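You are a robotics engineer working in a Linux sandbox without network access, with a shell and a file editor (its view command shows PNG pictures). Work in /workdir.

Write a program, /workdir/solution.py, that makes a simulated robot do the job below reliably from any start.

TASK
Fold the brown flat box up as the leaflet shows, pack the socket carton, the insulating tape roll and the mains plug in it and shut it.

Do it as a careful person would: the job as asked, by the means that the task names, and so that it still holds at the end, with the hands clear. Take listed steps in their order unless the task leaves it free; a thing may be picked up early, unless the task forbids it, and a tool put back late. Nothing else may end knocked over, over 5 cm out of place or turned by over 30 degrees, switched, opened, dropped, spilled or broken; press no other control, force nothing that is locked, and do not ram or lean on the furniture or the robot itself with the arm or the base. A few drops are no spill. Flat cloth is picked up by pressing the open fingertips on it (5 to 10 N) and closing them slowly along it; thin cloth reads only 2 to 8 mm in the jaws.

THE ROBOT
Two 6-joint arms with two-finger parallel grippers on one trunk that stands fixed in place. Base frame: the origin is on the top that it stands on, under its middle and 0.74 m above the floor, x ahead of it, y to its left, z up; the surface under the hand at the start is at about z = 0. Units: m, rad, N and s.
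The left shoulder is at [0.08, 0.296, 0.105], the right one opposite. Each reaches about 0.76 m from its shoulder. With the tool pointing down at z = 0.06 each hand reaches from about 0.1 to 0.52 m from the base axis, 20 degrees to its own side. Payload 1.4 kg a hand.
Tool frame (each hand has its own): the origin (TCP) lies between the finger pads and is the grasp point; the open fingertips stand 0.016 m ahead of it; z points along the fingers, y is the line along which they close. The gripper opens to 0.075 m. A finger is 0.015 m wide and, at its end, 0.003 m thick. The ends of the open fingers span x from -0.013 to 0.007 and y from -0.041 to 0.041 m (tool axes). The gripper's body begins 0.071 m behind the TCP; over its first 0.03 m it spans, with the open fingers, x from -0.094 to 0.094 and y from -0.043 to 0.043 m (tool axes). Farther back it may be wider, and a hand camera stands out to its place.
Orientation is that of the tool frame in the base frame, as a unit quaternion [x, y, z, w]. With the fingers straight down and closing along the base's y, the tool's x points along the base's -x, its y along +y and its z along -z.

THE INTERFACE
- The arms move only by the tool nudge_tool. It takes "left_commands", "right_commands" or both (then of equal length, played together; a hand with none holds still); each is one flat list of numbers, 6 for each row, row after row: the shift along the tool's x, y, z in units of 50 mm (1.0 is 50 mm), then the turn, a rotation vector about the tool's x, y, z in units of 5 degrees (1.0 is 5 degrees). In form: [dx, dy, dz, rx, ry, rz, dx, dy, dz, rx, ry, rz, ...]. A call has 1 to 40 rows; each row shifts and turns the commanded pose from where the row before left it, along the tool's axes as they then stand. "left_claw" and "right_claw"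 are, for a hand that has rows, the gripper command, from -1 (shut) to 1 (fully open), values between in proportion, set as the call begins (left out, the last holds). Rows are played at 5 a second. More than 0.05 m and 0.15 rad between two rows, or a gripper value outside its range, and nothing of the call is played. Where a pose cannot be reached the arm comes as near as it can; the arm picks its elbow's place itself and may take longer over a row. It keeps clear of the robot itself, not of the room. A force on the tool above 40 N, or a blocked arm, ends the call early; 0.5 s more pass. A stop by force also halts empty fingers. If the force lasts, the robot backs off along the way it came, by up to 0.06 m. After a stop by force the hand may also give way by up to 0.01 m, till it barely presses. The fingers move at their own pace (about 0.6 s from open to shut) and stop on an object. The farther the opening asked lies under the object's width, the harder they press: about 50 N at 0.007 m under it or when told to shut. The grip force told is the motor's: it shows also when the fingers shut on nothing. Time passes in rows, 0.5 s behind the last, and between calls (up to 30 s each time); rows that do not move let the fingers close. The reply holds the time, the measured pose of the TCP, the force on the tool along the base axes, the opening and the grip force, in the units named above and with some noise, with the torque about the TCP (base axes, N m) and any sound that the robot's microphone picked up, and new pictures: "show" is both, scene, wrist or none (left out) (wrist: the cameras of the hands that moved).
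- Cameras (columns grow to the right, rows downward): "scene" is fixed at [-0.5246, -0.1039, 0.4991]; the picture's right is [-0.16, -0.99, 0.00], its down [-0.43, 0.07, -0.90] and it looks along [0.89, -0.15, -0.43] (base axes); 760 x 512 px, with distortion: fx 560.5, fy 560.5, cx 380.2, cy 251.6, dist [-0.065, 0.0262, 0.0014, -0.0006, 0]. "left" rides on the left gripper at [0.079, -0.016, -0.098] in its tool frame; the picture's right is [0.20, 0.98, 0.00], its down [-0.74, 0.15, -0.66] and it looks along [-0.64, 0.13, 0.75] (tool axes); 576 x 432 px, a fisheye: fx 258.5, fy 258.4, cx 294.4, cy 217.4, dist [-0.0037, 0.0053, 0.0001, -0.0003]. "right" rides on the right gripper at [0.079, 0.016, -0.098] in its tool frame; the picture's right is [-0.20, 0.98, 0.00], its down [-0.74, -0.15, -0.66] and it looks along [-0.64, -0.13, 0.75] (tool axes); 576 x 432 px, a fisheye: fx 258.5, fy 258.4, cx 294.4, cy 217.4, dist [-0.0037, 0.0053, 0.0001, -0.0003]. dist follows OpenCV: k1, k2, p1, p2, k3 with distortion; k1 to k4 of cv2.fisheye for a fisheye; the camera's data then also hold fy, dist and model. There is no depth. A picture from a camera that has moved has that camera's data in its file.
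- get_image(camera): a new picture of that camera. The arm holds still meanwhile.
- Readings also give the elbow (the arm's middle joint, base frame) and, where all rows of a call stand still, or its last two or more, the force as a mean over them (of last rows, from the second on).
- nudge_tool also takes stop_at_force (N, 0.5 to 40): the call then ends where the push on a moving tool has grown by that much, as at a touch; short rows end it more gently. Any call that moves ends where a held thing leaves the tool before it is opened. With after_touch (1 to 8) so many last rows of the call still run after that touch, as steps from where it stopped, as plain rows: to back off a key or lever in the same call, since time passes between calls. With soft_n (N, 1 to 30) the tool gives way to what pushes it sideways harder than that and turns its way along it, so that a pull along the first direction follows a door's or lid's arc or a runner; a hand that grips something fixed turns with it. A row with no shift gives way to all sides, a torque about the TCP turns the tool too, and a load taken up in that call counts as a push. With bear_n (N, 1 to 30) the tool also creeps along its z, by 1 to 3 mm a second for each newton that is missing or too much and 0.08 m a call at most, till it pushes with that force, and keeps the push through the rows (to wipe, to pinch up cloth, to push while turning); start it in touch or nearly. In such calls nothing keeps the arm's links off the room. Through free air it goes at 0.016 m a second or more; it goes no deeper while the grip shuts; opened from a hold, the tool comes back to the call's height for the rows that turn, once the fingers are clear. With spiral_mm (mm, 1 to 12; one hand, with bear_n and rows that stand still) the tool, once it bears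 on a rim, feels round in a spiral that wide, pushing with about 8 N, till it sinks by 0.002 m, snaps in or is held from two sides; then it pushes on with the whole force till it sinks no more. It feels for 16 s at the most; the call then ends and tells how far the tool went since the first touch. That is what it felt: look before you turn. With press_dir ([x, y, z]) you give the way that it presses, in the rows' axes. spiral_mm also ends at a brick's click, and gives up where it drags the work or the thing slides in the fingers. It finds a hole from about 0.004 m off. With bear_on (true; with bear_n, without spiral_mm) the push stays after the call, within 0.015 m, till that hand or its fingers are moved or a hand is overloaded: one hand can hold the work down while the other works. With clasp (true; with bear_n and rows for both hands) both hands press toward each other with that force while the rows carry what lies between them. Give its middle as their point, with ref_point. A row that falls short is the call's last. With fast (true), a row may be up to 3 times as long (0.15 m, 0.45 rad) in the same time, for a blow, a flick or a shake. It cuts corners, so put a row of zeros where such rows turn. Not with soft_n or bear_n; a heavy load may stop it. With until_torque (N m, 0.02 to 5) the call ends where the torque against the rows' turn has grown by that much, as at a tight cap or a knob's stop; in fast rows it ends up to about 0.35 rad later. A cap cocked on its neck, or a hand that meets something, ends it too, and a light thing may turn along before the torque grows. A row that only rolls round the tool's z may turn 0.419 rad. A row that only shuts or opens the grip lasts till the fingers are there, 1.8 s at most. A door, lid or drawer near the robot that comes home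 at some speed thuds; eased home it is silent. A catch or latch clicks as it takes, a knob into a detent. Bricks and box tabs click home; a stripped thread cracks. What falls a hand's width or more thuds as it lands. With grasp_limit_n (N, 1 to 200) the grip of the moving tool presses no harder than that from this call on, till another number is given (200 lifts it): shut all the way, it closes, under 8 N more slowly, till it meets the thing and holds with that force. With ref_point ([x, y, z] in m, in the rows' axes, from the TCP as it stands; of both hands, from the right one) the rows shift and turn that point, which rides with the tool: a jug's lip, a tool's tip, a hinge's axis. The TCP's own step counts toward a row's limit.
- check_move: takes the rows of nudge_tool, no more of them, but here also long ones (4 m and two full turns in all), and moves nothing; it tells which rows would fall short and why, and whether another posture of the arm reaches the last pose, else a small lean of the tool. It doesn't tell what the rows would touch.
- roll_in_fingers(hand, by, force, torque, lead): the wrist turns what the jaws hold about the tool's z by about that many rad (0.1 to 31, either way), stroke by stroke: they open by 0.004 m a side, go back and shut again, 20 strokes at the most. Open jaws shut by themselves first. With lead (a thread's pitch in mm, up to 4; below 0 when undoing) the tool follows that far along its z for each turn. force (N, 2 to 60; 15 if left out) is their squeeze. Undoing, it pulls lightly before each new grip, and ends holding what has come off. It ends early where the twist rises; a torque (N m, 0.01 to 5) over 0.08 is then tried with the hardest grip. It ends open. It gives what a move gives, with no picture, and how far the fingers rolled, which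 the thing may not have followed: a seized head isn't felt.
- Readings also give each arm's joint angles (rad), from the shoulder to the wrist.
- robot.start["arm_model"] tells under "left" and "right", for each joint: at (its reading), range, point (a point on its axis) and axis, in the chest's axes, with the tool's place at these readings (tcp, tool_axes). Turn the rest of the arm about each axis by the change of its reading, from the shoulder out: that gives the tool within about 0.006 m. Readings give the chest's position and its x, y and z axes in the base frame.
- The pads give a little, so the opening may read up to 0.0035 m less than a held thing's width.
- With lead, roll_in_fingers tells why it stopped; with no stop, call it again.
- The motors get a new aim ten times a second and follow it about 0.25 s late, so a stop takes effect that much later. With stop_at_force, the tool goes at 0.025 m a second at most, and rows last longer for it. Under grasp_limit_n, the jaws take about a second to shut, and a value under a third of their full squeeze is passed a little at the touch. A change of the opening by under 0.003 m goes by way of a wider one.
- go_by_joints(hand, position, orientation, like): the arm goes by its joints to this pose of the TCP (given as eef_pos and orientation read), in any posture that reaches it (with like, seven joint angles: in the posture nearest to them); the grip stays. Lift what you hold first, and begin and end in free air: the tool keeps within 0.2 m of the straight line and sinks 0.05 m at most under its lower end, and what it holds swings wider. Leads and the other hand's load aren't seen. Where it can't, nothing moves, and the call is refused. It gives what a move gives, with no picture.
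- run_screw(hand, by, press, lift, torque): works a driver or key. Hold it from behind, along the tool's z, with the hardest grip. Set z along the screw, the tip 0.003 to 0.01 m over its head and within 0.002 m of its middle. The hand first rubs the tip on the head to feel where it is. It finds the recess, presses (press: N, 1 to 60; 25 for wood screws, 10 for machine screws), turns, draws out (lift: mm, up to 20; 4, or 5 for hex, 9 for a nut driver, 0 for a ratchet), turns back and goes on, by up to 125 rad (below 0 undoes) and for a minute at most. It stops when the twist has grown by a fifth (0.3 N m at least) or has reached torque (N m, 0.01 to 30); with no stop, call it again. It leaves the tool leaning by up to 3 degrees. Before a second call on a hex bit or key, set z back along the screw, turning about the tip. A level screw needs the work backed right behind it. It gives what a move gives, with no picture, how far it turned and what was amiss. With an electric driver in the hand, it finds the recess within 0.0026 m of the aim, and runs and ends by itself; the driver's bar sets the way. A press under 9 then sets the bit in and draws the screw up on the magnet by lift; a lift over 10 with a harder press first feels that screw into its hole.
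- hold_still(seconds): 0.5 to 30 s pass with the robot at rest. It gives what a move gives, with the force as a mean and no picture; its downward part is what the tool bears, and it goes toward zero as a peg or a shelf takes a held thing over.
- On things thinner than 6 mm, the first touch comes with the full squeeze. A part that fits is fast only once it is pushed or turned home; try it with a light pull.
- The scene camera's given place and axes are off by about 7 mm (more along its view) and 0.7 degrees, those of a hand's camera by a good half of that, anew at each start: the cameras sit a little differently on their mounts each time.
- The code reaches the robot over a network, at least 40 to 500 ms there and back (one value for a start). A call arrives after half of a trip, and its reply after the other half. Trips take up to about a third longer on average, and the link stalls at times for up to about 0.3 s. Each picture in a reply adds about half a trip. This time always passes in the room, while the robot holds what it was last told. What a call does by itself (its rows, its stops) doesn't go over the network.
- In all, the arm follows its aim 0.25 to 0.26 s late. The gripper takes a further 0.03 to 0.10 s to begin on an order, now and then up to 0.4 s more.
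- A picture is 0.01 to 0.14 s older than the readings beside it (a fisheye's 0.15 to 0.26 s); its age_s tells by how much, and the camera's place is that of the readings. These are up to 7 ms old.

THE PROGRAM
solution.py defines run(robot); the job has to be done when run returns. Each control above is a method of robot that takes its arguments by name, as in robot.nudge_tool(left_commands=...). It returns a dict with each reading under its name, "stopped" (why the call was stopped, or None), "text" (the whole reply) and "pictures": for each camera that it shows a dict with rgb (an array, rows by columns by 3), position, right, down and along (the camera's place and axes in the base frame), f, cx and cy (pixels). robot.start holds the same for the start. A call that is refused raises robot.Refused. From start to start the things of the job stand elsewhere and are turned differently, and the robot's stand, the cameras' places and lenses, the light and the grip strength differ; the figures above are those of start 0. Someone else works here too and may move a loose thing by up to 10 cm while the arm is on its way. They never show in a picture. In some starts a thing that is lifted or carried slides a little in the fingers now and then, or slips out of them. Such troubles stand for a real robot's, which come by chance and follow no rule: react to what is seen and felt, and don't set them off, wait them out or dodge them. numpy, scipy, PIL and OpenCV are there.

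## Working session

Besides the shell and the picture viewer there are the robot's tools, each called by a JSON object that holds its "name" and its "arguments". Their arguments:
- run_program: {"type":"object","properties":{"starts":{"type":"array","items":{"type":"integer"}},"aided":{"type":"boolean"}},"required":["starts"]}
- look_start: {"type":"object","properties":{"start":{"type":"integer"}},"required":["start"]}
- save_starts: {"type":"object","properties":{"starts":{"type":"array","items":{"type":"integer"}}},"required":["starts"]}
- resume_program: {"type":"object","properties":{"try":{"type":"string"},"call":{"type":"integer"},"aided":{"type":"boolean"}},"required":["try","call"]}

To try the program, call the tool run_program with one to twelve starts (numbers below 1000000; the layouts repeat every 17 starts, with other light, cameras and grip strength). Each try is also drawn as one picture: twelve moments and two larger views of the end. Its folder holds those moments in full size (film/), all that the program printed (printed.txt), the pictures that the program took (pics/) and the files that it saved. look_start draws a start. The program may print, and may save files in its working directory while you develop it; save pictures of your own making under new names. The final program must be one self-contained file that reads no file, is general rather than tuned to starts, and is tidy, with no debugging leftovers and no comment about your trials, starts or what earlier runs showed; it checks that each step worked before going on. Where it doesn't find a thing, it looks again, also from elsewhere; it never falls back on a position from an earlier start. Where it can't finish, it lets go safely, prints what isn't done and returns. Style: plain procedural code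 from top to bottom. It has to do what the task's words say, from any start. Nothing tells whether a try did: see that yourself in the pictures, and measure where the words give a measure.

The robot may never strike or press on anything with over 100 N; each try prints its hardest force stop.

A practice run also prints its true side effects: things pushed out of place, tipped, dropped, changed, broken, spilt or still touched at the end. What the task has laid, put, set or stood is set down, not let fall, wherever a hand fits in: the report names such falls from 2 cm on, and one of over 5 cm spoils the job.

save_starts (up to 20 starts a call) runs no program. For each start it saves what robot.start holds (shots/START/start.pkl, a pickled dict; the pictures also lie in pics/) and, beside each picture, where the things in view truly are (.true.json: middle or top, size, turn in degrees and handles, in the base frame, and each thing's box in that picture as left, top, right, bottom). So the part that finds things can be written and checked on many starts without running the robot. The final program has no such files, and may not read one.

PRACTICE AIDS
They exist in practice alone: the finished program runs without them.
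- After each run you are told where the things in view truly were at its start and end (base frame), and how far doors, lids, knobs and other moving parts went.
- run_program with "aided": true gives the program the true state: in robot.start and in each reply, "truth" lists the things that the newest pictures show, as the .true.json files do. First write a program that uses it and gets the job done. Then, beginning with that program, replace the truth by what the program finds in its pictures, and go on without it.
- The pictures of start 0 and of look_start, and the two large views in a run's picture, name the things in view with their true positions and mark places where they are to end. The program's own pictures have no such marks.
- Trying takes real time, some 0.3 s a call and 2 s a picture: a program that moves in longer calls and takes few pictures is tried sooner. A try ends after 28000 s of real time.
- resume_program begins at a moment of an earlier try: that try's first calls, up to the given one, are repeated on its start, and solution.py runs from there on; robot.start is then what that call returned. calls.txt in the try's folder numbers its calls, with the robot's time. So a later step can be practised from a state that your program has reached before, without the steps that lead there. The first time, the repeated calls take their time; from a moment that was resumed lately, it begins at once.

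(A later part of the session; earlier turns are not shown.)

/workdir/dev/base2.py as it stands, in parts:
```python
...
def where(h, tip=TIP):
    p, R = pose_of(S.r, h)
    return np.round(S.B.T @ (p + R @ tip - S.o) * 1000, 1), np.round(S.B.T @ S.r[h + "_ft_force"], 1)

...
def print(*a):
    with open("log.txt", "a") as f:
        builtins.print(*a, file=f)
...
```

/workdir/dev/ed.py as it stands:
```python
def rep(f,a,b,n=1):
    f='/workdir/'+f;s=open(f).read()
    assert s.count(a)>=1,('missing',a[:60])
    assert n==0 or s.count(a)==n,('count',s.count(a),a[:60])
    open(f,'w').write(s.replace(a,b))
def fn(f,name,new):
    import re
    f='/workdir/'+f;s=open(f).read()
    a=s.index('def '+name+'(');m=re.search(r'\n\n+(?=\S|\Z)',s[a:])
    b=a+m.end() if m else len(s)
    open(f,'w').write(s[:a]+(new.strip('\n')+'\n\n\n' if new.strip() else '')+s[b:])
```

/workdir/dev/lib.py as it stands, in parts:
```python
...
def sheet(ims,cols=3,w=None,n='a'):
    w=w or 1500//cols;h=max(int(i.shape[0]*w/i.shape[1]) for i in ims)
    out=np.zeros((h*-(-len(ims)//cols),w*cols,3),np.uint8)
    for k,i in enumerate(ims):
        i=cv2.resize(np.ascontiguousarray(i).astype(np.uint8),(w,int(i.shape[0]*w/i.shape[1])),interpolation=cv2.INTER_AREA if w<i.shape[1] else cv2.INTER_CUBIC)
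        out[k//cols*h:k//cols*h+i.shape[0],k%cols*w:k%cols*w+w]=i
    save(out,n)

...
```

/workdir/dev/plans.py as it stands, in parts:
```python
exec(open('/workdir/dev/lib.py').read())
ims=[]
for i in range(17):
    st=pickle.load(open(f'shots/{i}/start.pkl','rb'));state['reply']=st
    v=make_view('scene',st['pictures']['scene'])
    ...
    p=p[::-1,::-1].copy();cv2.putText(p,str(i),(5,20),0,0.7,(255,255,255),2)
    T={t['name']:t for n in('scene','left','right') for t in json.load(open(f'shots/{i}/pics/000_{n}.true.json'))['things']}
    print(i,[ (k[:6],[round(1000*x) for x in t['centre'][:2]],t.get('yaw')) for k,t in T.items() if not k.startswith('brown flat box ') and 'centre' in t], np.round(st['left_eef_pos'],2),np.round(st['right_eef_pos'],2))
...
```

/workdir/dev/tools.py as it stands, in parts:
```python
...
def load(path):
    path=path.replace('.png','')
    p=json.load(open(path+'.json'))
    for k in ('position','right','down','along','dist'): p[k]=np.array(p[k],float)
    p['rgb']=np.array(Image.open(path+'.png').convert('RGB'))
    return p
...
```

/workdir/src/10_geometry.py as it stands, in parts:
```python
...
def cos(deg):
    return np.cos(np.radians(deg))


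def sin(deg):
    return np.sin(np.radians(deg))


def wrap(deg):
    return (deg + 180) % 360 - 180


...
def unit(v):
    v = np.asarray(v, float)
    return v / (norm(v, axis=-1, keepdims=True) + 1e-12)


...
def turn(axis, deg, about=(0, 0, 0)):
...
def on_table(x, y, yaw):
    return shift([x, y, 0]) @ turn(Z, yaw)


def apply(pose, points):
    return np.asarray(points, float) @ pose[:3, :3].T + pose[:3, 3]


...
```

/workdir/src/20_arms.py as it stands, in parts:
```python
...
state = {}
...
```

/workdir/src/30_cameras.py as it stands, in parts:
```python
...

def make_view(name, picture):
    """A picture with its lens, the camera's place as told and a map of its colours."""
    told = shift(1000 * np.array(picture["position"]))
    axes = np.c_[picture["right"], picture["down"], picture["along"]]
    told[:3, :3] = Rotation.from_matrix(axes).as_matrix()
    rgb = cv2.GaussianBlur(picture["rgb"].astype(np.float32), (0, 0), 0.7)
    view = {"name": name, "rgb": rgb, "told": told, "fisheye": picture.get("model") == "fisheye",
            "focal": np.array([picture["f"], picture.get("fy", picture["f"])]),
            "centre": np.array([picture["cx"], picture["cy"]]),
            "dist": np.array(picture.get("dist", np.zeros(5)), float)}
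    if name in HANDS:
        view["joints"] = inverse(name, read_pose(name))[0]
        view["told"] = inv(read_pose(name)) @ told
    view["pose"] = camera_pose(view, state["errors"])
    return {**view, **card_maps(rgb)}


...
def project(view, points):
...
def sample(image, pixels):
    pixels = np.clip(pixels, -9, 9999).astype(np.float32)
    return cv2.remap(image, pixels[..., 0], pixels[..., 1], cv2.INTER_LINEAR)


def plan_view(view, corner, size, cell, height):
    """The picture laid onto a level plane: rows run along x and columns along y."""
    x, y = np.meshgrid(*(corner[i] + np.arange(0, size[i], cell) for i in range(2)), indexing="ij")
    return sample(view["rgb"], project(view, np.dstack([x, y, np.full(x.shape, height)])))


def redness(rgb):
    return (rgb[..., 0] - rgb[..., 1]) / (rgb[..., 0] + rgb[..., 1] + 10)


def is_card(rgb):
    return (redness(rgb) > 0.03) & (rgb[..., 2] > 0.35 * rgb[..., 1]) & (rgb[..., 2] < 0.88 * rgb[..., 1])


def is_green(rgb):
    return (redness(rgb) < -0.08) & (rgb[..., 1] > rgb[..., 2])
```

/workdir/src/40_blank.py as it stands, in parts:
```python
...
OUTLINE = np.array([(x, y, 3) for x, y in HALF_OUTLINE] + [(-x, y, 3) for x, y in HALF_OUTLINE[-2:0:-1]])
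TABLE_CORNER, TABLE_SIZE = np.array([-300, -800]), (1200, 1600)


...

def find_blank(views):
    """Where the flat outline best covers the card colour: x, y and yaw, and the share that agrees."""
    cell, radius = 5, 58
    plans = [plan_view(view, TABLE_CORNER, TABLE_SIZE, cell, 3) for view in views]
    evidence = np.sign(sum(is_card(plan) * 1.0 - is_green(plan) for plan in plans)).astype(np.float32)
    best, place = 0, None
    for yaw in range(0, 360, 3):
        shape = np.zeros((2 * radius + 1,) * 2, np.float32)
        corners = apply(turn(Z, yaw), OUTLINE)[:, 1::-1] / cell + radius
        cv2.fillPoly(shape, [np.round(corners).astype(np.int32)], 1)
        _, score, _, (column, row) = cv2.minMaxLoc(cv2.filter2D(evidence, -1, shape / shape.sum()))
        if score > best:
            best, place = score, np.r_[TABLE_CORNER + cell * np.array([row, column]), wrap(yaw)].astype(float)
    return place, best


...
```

View /workdir/v/a.png

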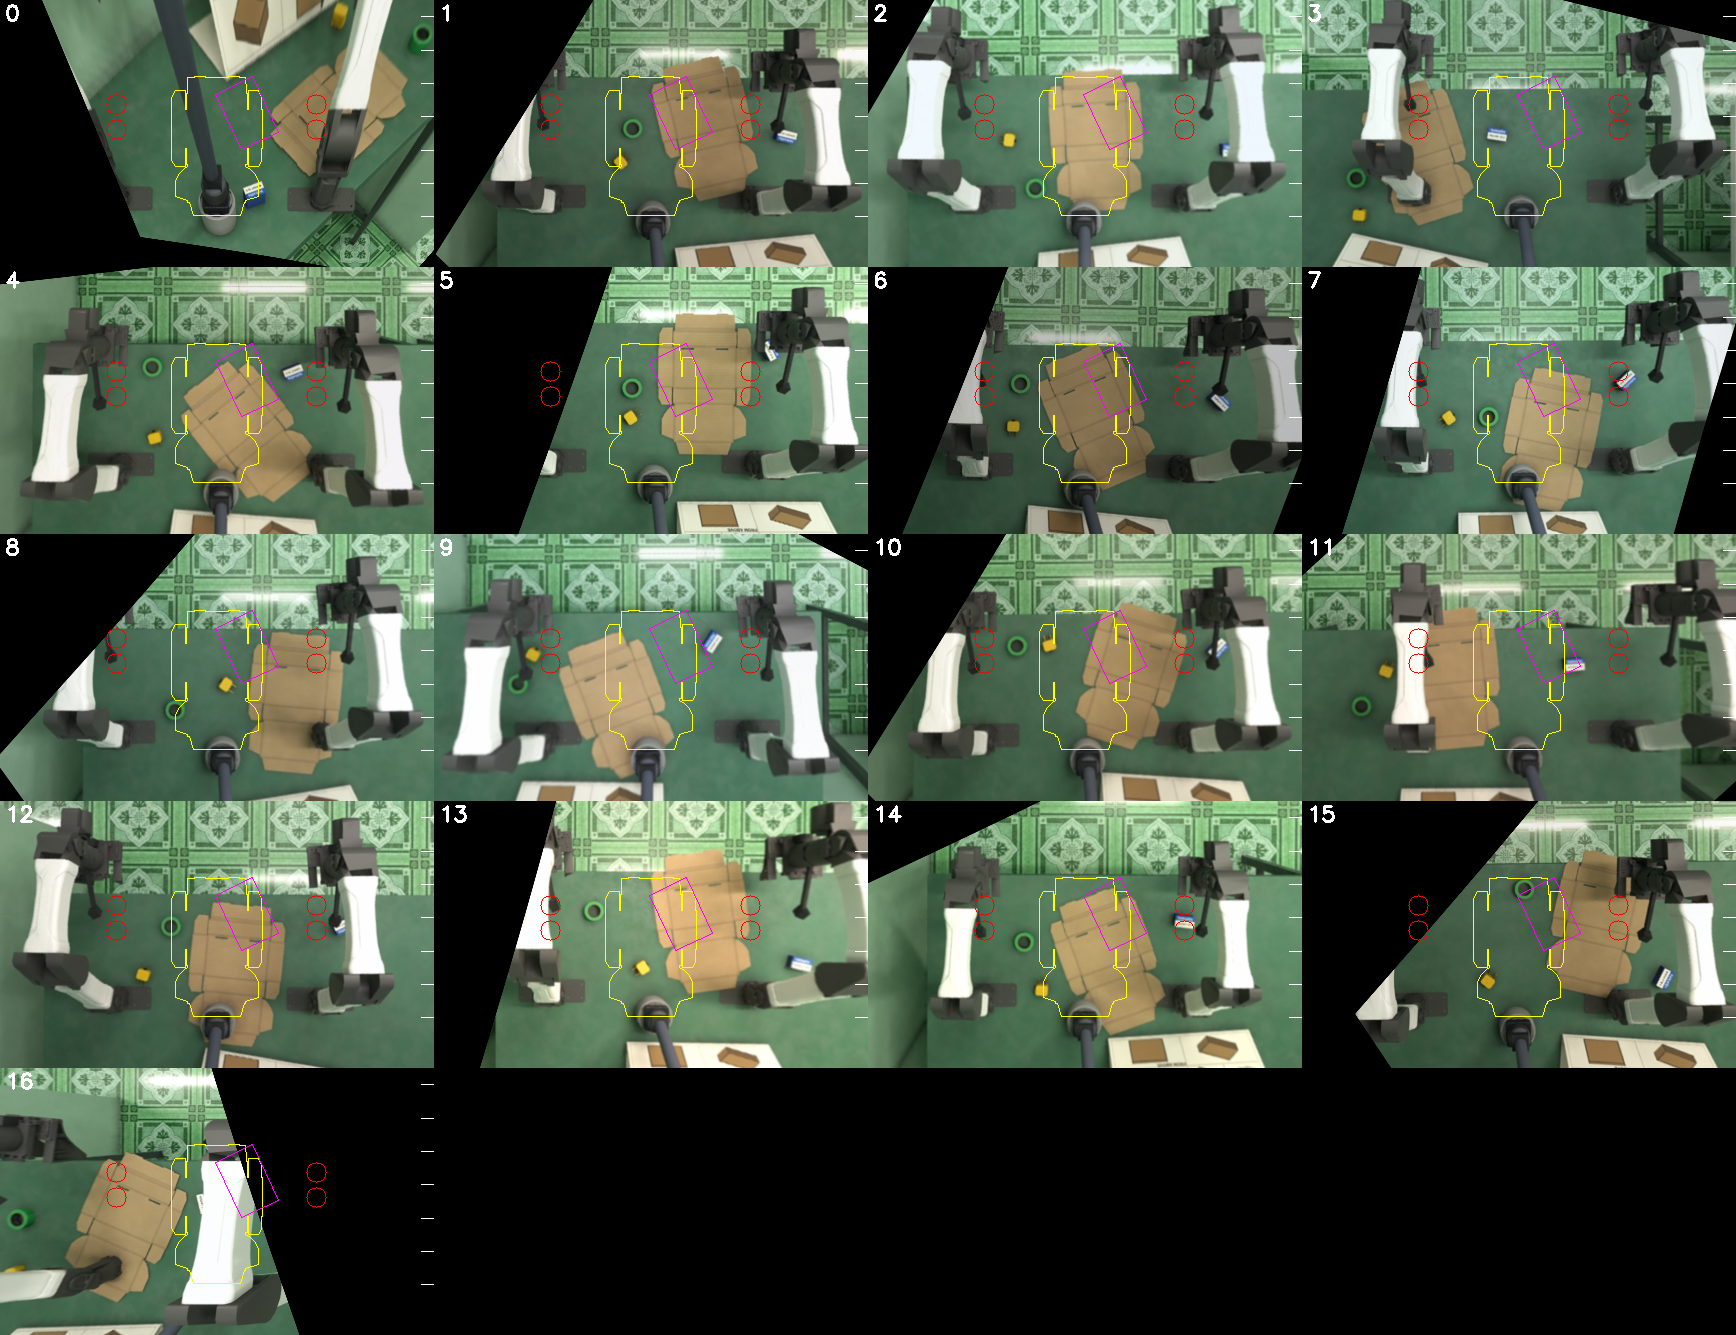

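```bash
cd /workdir && cat > dev/crops.py <<'E'
exec(open('/workdir/dev/lib.py').read())
out={n:[] for n in('socket carton','insulating tape roll','mains plug')}
for f in sorted(glob.glob('shots/*/pics/*.true.json')):
    im=np.array(Image.open(f.replace('.true.json','.png')).convert('RGB'))
    for t in json.load(open(f))['things']:
        if t['name'] in out:
            l,tp,r,b=t['box'];s=max(r-l,b-tp);c=((l+r)/2,(tp+b)/2)
            out[t['name']].append((s,cv2.getRectSubPix(im,(int(s*1.5),)*2,c)))
ims=[]
for n,l in out.items():
    l.sort(key=lambda a:-a[0]);print(n,len(l),[a[0] for a in l[::4]])
    ims+=[a[1] for a in l[:12]]+[l[i][1] for i in np.linspace(12,len(l)-1,12).astype(int)]
sheet(ims,12,w=125)
E
python3 dev/crops.py
```

```text
Traceback (most recent call last):
  File "/workdir/dev/crops.py", line 7, in <module>
    l,tp,r,b=t['box'];s=max(r-l,b-tp);c=((l+r)/2,(tp+b)/2)
             ~^^^^^^^
KeyError: 'box'
```

View /workdir/v/a.png

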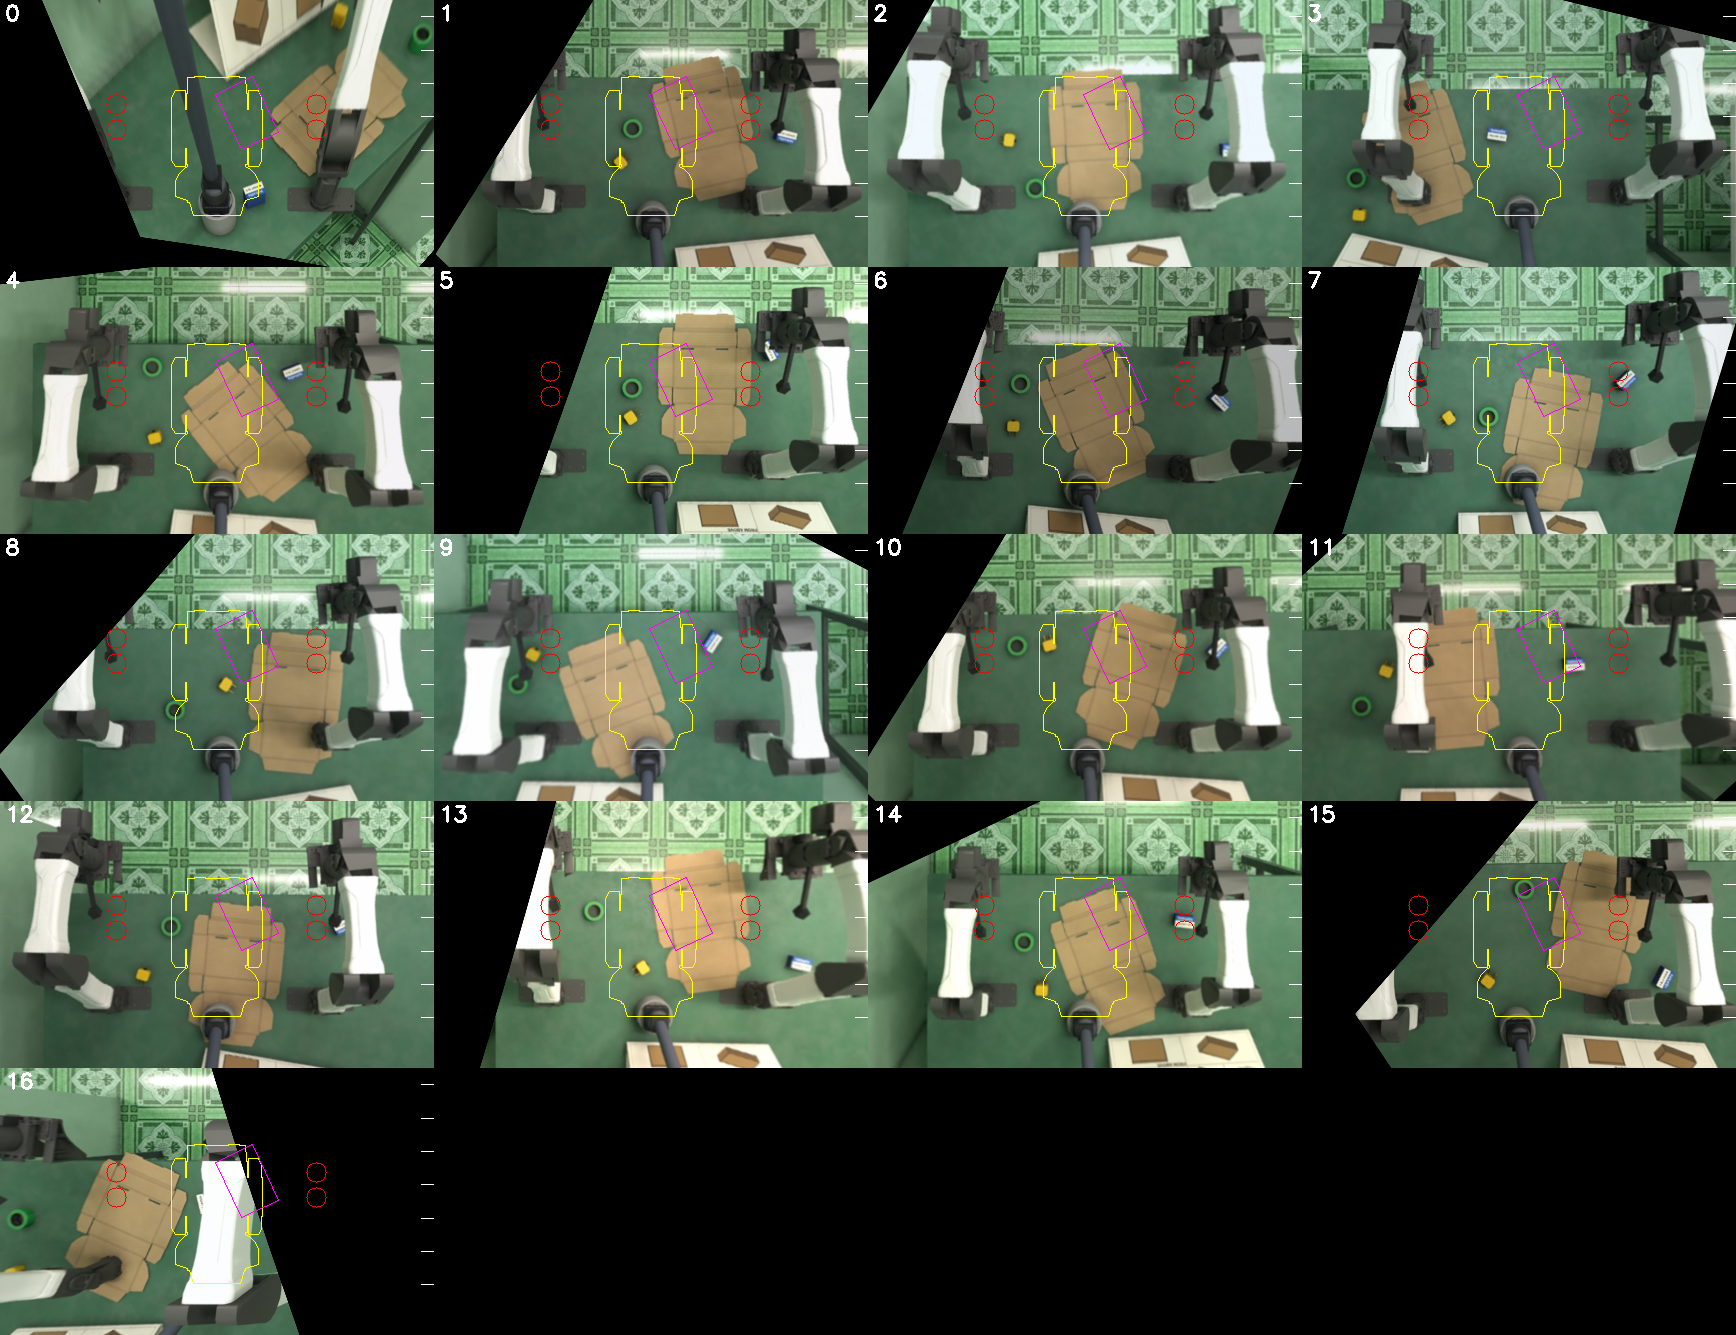

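```bash
cd /workdir && sed -i "s/if t\['name'\] in out:/if t['name'] in out and 'box' in t:/" dev/crops.py && python3 dev/crops.py
```

```text
socket carton 59 [124, 118, 110, 98, 92, 84, 37, 34, 30, 29, 27, 27, 25, 24, 19]
insulating tape roll 63 [119, 105, 92, 80, 71, 45, 38, 35, 32, 31, 29, 29, 28, 27, 24, 22]
mains plug 55 [95, 85, 33, 31, 30, 27, 25, 25, 25, 24, 23, 21, 20, 16]
```

View /workdir/v/a.png

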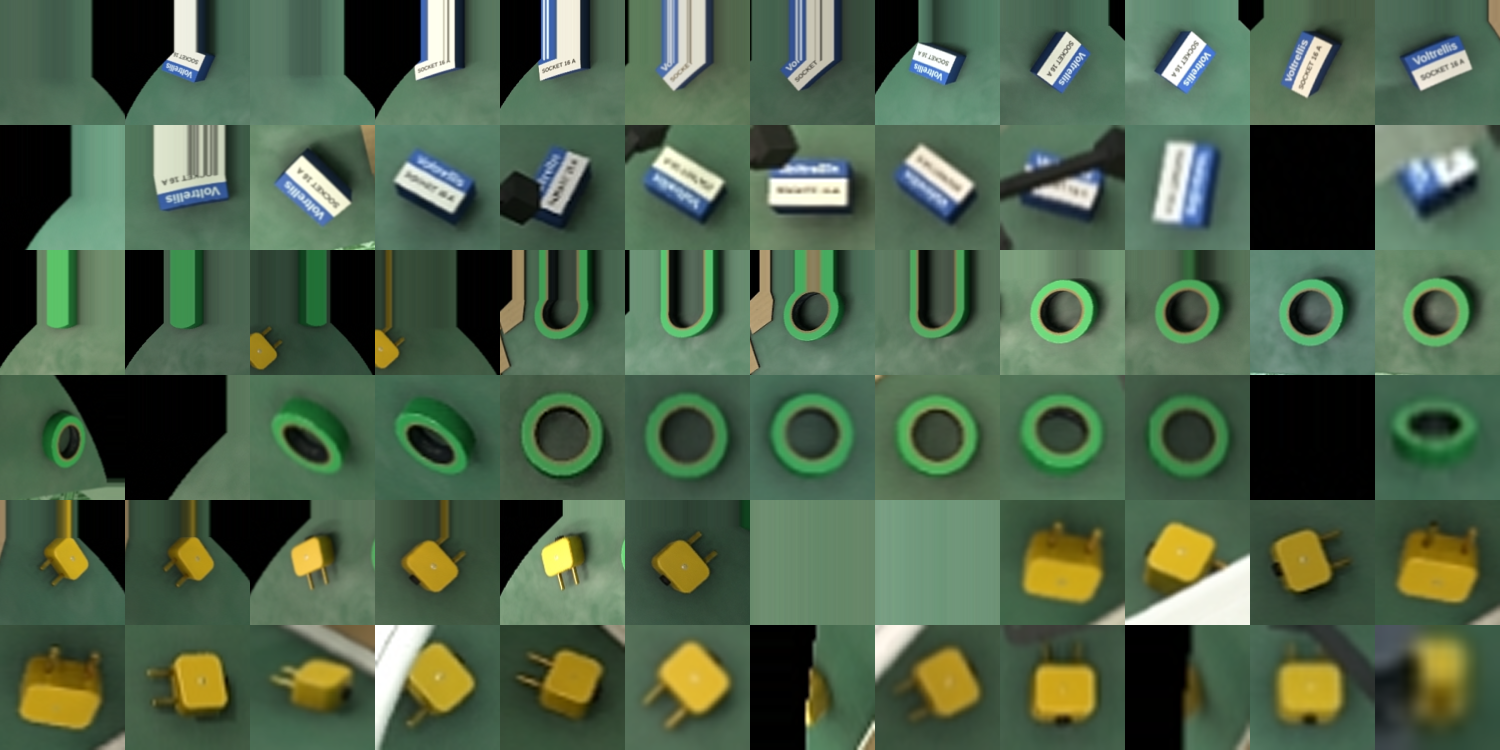

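```bash
cd /workdir && cat > dev/col.py <<'E'
exec(open('/workdir/dev/lib.py').read())
# chroma scatter: log(R/G) vs log(B/G) for crops of each item and for whole pictures
W=500
H={n:np.zeros((W,W)) for n in('socket carton','insulating tape roll','mains plug','all')}
for f in sorted(glob.glob('shots/*/pics/*.true.json')):
    im=cv2.GaussianBlur(np.array(Image.open(f.replace('.true.json','.png')).convert('RGB')).astype(np.float32),(0,0),0.7)
    u=redness(im);w=(im[...,2]-im[...,1])/(im[...,2]+im[...,1]+10);rest=np.ones(u.shape,bool)
    hist=lambda m:np.histogram2d(w[m],u[m],W,[[-1,1],[-1,1]])[0]
    for t in json.load(open(f))['things']:
        if t['name'] in H and 'box' in t:
            l,tp,r,b=np.maximum(t['box'],0);m=np.zeros(u.shape,bool);m[max(tp-8,0):b+8,max(l-8,0):r+8]=1;rest&=~m
            if m.any(): H[t['name']]+=hist(m)/m.sum()*3000
    H['all']+=hist(rest)
ims=[]
for n,h in H.items():
    g=cv2.applyColorMap(np.clip(np.log1p(h)*35,0,255).astype(np.uint8),cv2.COLORMAP_INFERNO)[...,::-1].copy()
    for k in range(0,W,25): g[k,::3]=g[::3,k]=(255,255,255) if k==250 else (90,90,90)
    g=g[25:400,75:350].copy();cv2.putText(g,n,(5,15),0,0.5,(255,255,255));ims.append(g)
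sheet(ims,4,w=400)
E
python3 dev/col.py
```

```text
(no output)
```

View /workdir/v/a.png

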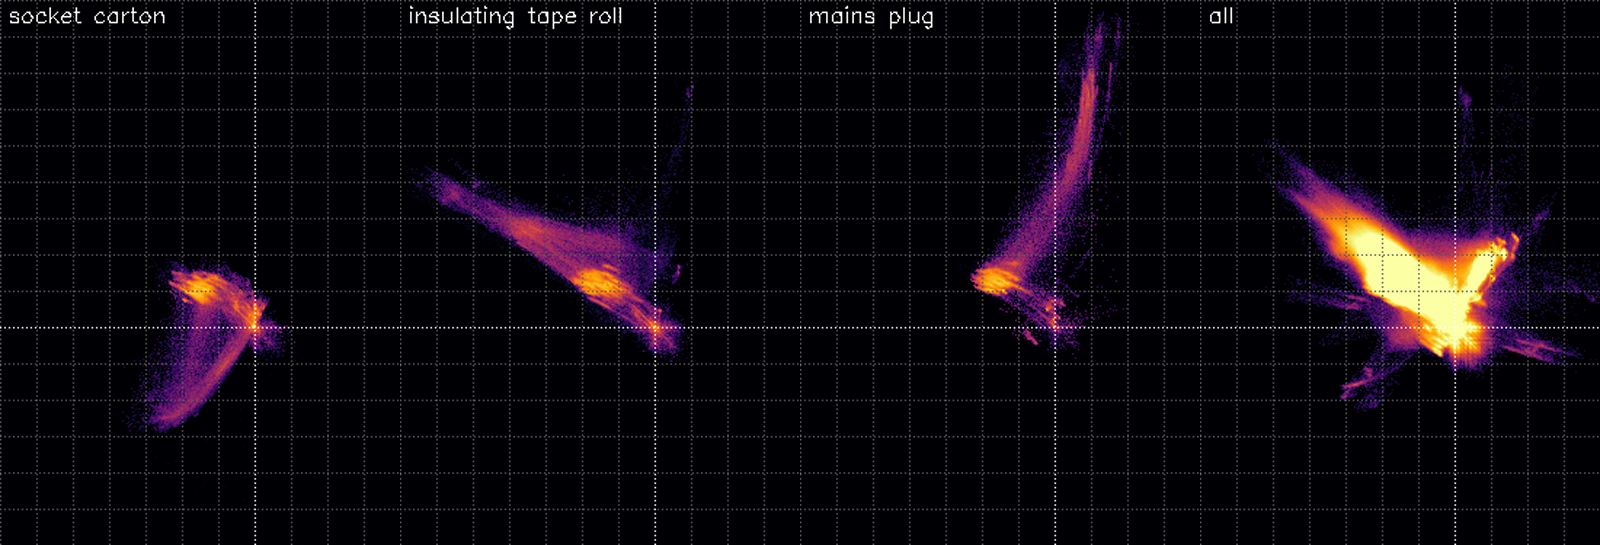

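```bash
cd /workdir && cat > dev/plans2.py <<'E'
exec(open('/workdir/dev/lib.py').read())
ims=[]
for i in (0,2,3,4,8,9,11,12,13,14,16,10):
    st=pickle.load(open(f'shots/{i}/start.pkl','rb'));state['reply']=st
    v=make_view('scene',st['pictures']['scene'])
    c=np.array([-500,-1200]);cell=6
    p=plan_view(v,c,(1600,2400),cell,-740).astype(np.uint8).copy()
    p2=plan_view(make_view('left',st['pictures']['left']),c,(1600,2400),cell,-740).astype(np.uint8)
    p[p.sum(2)==0]=p2[p.sum(2)==0]
    for y in (-900,-600,-300,300,600,900): p[::4,int((y-c[1])/cell)]=(255,0,0)
    p[int(-c[0]/cell),::4]=(255,0,0)
    p=p[::-1,::-1].copy();cv2.putText(p,str(i),(5,20),0,0.7,(255,255,255),2)
    ims.append(p)
sheet(ims,4,w=400)
E
python3 dev/plans2.py
```

```text
(no output)
```

View /workdir/v/a.png

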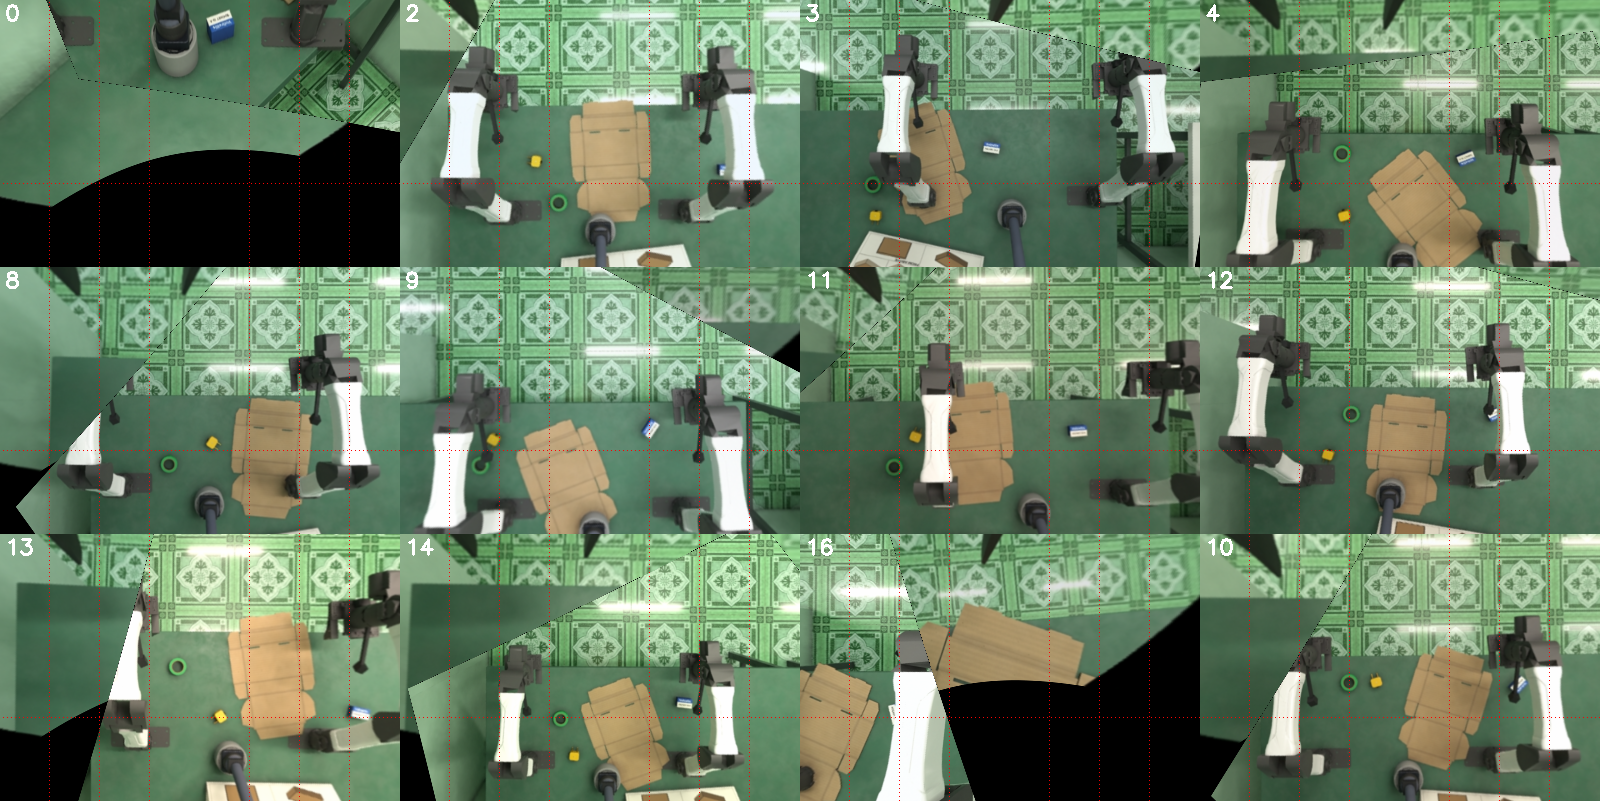

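```bash
cd /workdir && cat >> src/30_cameras.py <<'E'
def is_plain_green(rgb):
    """Smooth green, as the table has it and the tiled floor has not."""
    light = np.log(cv2.blur(rgb[..., 0], (3, 3)) + 15)
    rough = cv2.morphologyEx(light, cv2.MORPH_GRADIENT, np.ones((3, 3))) > 0.07
    plain = is_green(rgb) & (redness(rgb) > -0.27) & (blueness(rgb) > -0.21) & ~rough
    return cv2.morphologyEx(plain.astype(np.uint8), cv2.MORPH_OPEN, np.ones((9, 9)))


E
cd dev && python3 - <<'E'
from ed import *
rep('src/30_cameras.py','''def is_card(rgb):''','''def blueness(rgb):
    return (rgb[..., 2] - rgb[..., 1]) / (rgb[..., 2] + rgb[..., 1] + 10)


def is_card(rgb):''')
fn('src/30_cameras.py','plan_view','''
def plan_pixels(view, height):
    """Where each cell of the table's plan, raised to this height, lies in the picture."""
    return project(view, PLAN + height * Z)
''')
rep('src/30_cameras.py','''def make_view(name, picture):''','''CELL = 5
PLAN = np.dstack([*np.mgrid[-300:900:CELL, -800:800:CELL], np.zeros((1200 // CELL, 1600 // CELL))])


def make_view(name, picture):''')
rep('src/40_blank.py','TABLE_CORNER, TABLE_SIZE = np.array([-300, -800]), (1200, 1600)\n','')
fn('src/40_blank.py','find_blank','''
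def find_blank(views):
    """Where the flat outline best covers the card colour: x, y and yaw, and the share that agrees."""
    plans = [sample(view["card"], plan_pixels(view, 3)) for view in views]
    evidence, radius = np.sign(sum(plans)), 58
    best, place = 0, None
    for yaw in range(0, 360, 3):
        shape = np.zeros((2 * radius + 1,) * 2, np.float32)
        corners = apply(turn(Z, yaw), OUTLINE)[:, 1::-1] / CELL + radius
        cv2.fillPoly(shape, [np.round(corners).astype(np.int32)], 1)
        _, score, _, (column, row) = cv2.minMaxLoc(cv2.filter2D(evidence, -1, shape / shape.sum()))
        if score > best:
            best, place = score, np.r_[PLAN[row, column, :2], wrap(yaw)]
    return place, best
''')
E
cd .. && cat > src/60_items.py <<'E'
# ---------------------------------------------------------------- seeing the three things

def rounded(length, width, radius, heights, x=0, y=0):
    """The corners of an upright prism whose outline is an oblong with round corners."""
    return np.array([(x + np.sign(cos(a)) * (length / 2 - radius) + radius * cos(a),
                      y + np.sign(sin(a)) * (width / 2 - radius) + radius * sin(a), z)
                     for a in range(5, 360, 10) for z in heights])


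CARTON, TAPE, PLUG = "socket carton", "tape roll", "mains plug"
SOLIDS = {
    CARTON: [rounded(56, 34, 1, (0, 26))],
    TAPE: [rounded(57, 57, 28.5, (0, 17))],
    PLUG: [rounded(32, 36, 6, (1, 19))] + [rounded(19, 4.5, 1, (8, 12), 25, y) for y in (-9.5, 9.5)],
}
HOLES = {TAPE: [rounded(41, 41, 20.5, (17,))]}


def has_colour(name, rgb):
    red, blue = redness(rgb), blueness(rgb)
    if name == CARTON:
        return (blue > 0.09) & (red < -0.1)
    if name == PLUG:
        return (blue < -0.34) & (red > -0.04) & (red < -0.35 * blue)
    return (red < -0.27) & (blue < -0.14) & (blue > 0.95 * red)


def mean_in_ring(plan, inner, outer):
    reach = outer // CELL
    distance = CELL * np.hypot(*np.mgrid[-reach:reach + 1, -reach:reach + 1])
    ring = ((distance >= inner) & (distance <= outer)).astype(np.float32)
    return cv2.filter2D(plan.astype(np.float32), -1, ring / ring.sum())


def spot_item(name, view):
    """How much each cell of the plan looks like this thing lying on the table or on card."""
    pixels = plan_pixels(view, SOLIDS[name][0][:, 2].max() - 2)
    colour = sample(has_colour(name, view["rgb"]).astype(np.float32), pixels)
    ground = sample(is_plain_green(view["rgb"]) | (view["card"] > 0), pixels)
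    if name == TAPE:
        likeness = mean_in_ring(colour, 20, 28) - mean_in_ring(colour, 0, 14)
    else:
        likeness = mean_in_ring(colour, 0, 17) if name == PLUG else 2 * mean_in_ring(colour, 0, 28)
    steep = unit(view["pose"][:3, 3] - PLAN)[..., 2] > 0.33
    return (likeness - 2 * mean_in_ring(colour, 50, 70)) * np.minimum(2.5 * mean_in_ring(ground, 45, 65), 1) * steep


def fit_item(name, view, near):
    """The x, y and yaw at which the thing's outline best covers its colours."""
    rgb = view["rgb"]
    own = has_colour(name, rgb)
    if name == CARTON:
        own |= (blueness(rgb) > -0.06) & (rgb[..., 1] > 110) | (blueness(rgb) > 0.02) & (redness(rgb) < -0.06)
    evidence = np.where(own, 1, -np.abs(view["card"]) / 2).astype(np.float32)

    def score(place):
        mask = np.zeros(own.shape, np.uint8)
        for value, parts in ((1, SOLIDS[name]), (0, HOLES.get(name, []))):
            for part in parts:
                pixels = np.round(8 * project(view, apply(on_table(*place), part))).astype(np.int32)
                cv2.fillConvexPoly(mask, cv2.convexHull(pixels), value, shift=3)
        return cv2.mean(evidence, mask)[0] * cv2.countNonZero(mask)

    def climb(place):
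        best = score(place)
        for step in (8, 4, 2, 1, 0.5):
            for change in np.tile(np.r_[np.eye(3), -np.eye(3)] * [step, step, 2 * step], (2, 1)):
                while score(place + change) > best:
                    place = place + change
                    best = score(place)
        return place

    yaws = {CARTON: range(0, 180, 45), TAPE: [0], PLUG: range(0, 360, 30)}[name]
    return max((climb(np.r_[near[:2], yaw]) for yaw in yaws), key=score)


def bare_table(views):
    """The cells of the plan that some picture shows as the table that the robot stands on."""
    between_arms = (np.abs(PLAN[..., 0] - 170) < 130) & (np.abs(PLAN[..., 1]) < 280)
    table = np.zeros(PLAN.shape[:2], bool)
    for view in views:
        regions = cv2.connectedComponents(is_plain_green(view["rgb"]))[1].astype(np.float32)
        regions = sample(regions, np.round(plan_pixels(view, 0)))
        table |= np.isin(regions, regions[between_arms]) & (regions > 0)
    return table


E
cat > dev/t9.py <<'E'
exec(open('/workdir/dev/lib.py').read())
IN={CARTON:'socket carton',TAPE:'insulating tape roll',PLUG:'mains plug'}
ims=[]
for i in list(range(35))+[51,68]:
    st=pickle.load(open(f'shots/{i}/start.pkl','rb'));state['reply']=st
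    V=[make_view(n,st['pictures'][n]) for n in ('scene','left','right')]
    T={t['name']:t for n in('scene','left','right') for t in json.load(open(f'shots/{i}/pics/000_{n}.true.json'))['things']}
    s=''
    for n in IN:
        m=np.max([spot_item(n,v) for v in V],axis=0)
        if IN[n] not in T: s+=' | ---- %.2f'%m.max(); continue
        near=norm(PLAN[...,:2]-1000*np.array(T[IN[n]]['centre'][:2]),axis=2)<55
        s+=' | %.2f %.2f'%(m[near].max(),m[~near].max())
    print(i,s)
    if i<17:
        p=sample(V[0]['rgb'],plan_pixels(V[0],0));p[bare_table(V)]+=(70,0,0);ims.append(np.clip(p,0,255)[::-1,::-1][40:])
sheet(ims,5,320)
E
python3 dev/t9.py
```

```text
0  | 1.59 0.81 | 0.51 0.07 | 1.00 0.88
1  | 0.36 0.06 | 0.63 0.06 | 1.00 0.00
2  | 0.31 0.15 | 0.62 0.31 | 0.99 0.00
3  | 0.40 0.09 | 0.79 0.28 | 1.00 0.03
4  | 0.46 0.07 | 0.63 0.06 | 1.00 0.00
5  | 0.46 0.06 | 0.65 0.05 | 1.00 0.00
6  | 0.63 0.22 | 0.68 0.12 | 1.00 0.00
7  | 0.59 0.00 | 0.72 0.10 | 0.99 0.00
8  | ---- 0.00 | 0.70 0.12 | 1.00 0.00
9  | 0.67 0.13 | 0.61 0.14 | 1.00 0.00
10  | 0.47 0.11 | 0.65 0.11 | 1.00 0.00
11  | 0.43 0.01 | 0.56 0.04 | 1.00 0.00
12  | 0.32 0.03 | 0.61 0.15 | 1.00 0.00
13  | 0.33 0.20 | 0.36 0.09 | 0.99 0.00
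14  | 0.51 0.07 | 0.58 0.09 | 1.00 0.00
15  | 0.53 0.06 | 0.60 0.15 | 1.00 0.07
16  | 0.00 0.00 | 0.61 0.10 | 0.54 0.00
17  | 0.59 0.10 | 0.59 0.14 | 1.00 0.43
18  | 0.42 0.10 | 0.60 0.08 | 1.00 0.00
19  | 0.32 0.00 | 0.64 0.05 | 1.00 0.00
20  | 0.73 0.53 | 0.48 0.10 | 1.00 0.53
21  | 0.50 0.06 | 0.67 0.18 | 1.00 0.00
22  | 0.48 0.02 | 0.70 0.06 | 1.00 0.00
23  | 0.65 0.13 | 0.61 0.25 | 1.00 0.00
24  | 0.22 0.02 | 0.42 0.08 | 1.00 0.07
25  | ---- 0.00 | 0.44 0.03 | 1.00 0.00
26  | 0.60 0.06 | 0.54 0.08 | 0.98 0.00
27  | 0.51 0.07 | 0.58 0.20 | 0.99 0.00
28  | 0.75 0.06 | 0.77 0.19 | 1.00 0.00
29  | 0.18 0.04 | 0.50 0.08 | 1.00 0.00
30  | 0.93 0.17 | 0.36 0.12 | 0.98 0.01
31  | 0.54 0.16 | 0.67 0.07 | 1.00 0.00
32  | 0.05 0.00 | 0.68 0.19 | 1.00 0.00
33  | 0.32 0.06 | 0.66 0.14 | 1.00 0.00
34  | 0.37 0.00 | 0.72 0.13 | 1.00 0.22
51  | 0.74 1.04 | 0.64 0.10 | 1.00 0.17
68  | 1.43 1.26 | 0.73 0.23 | 1.00 0.34
```

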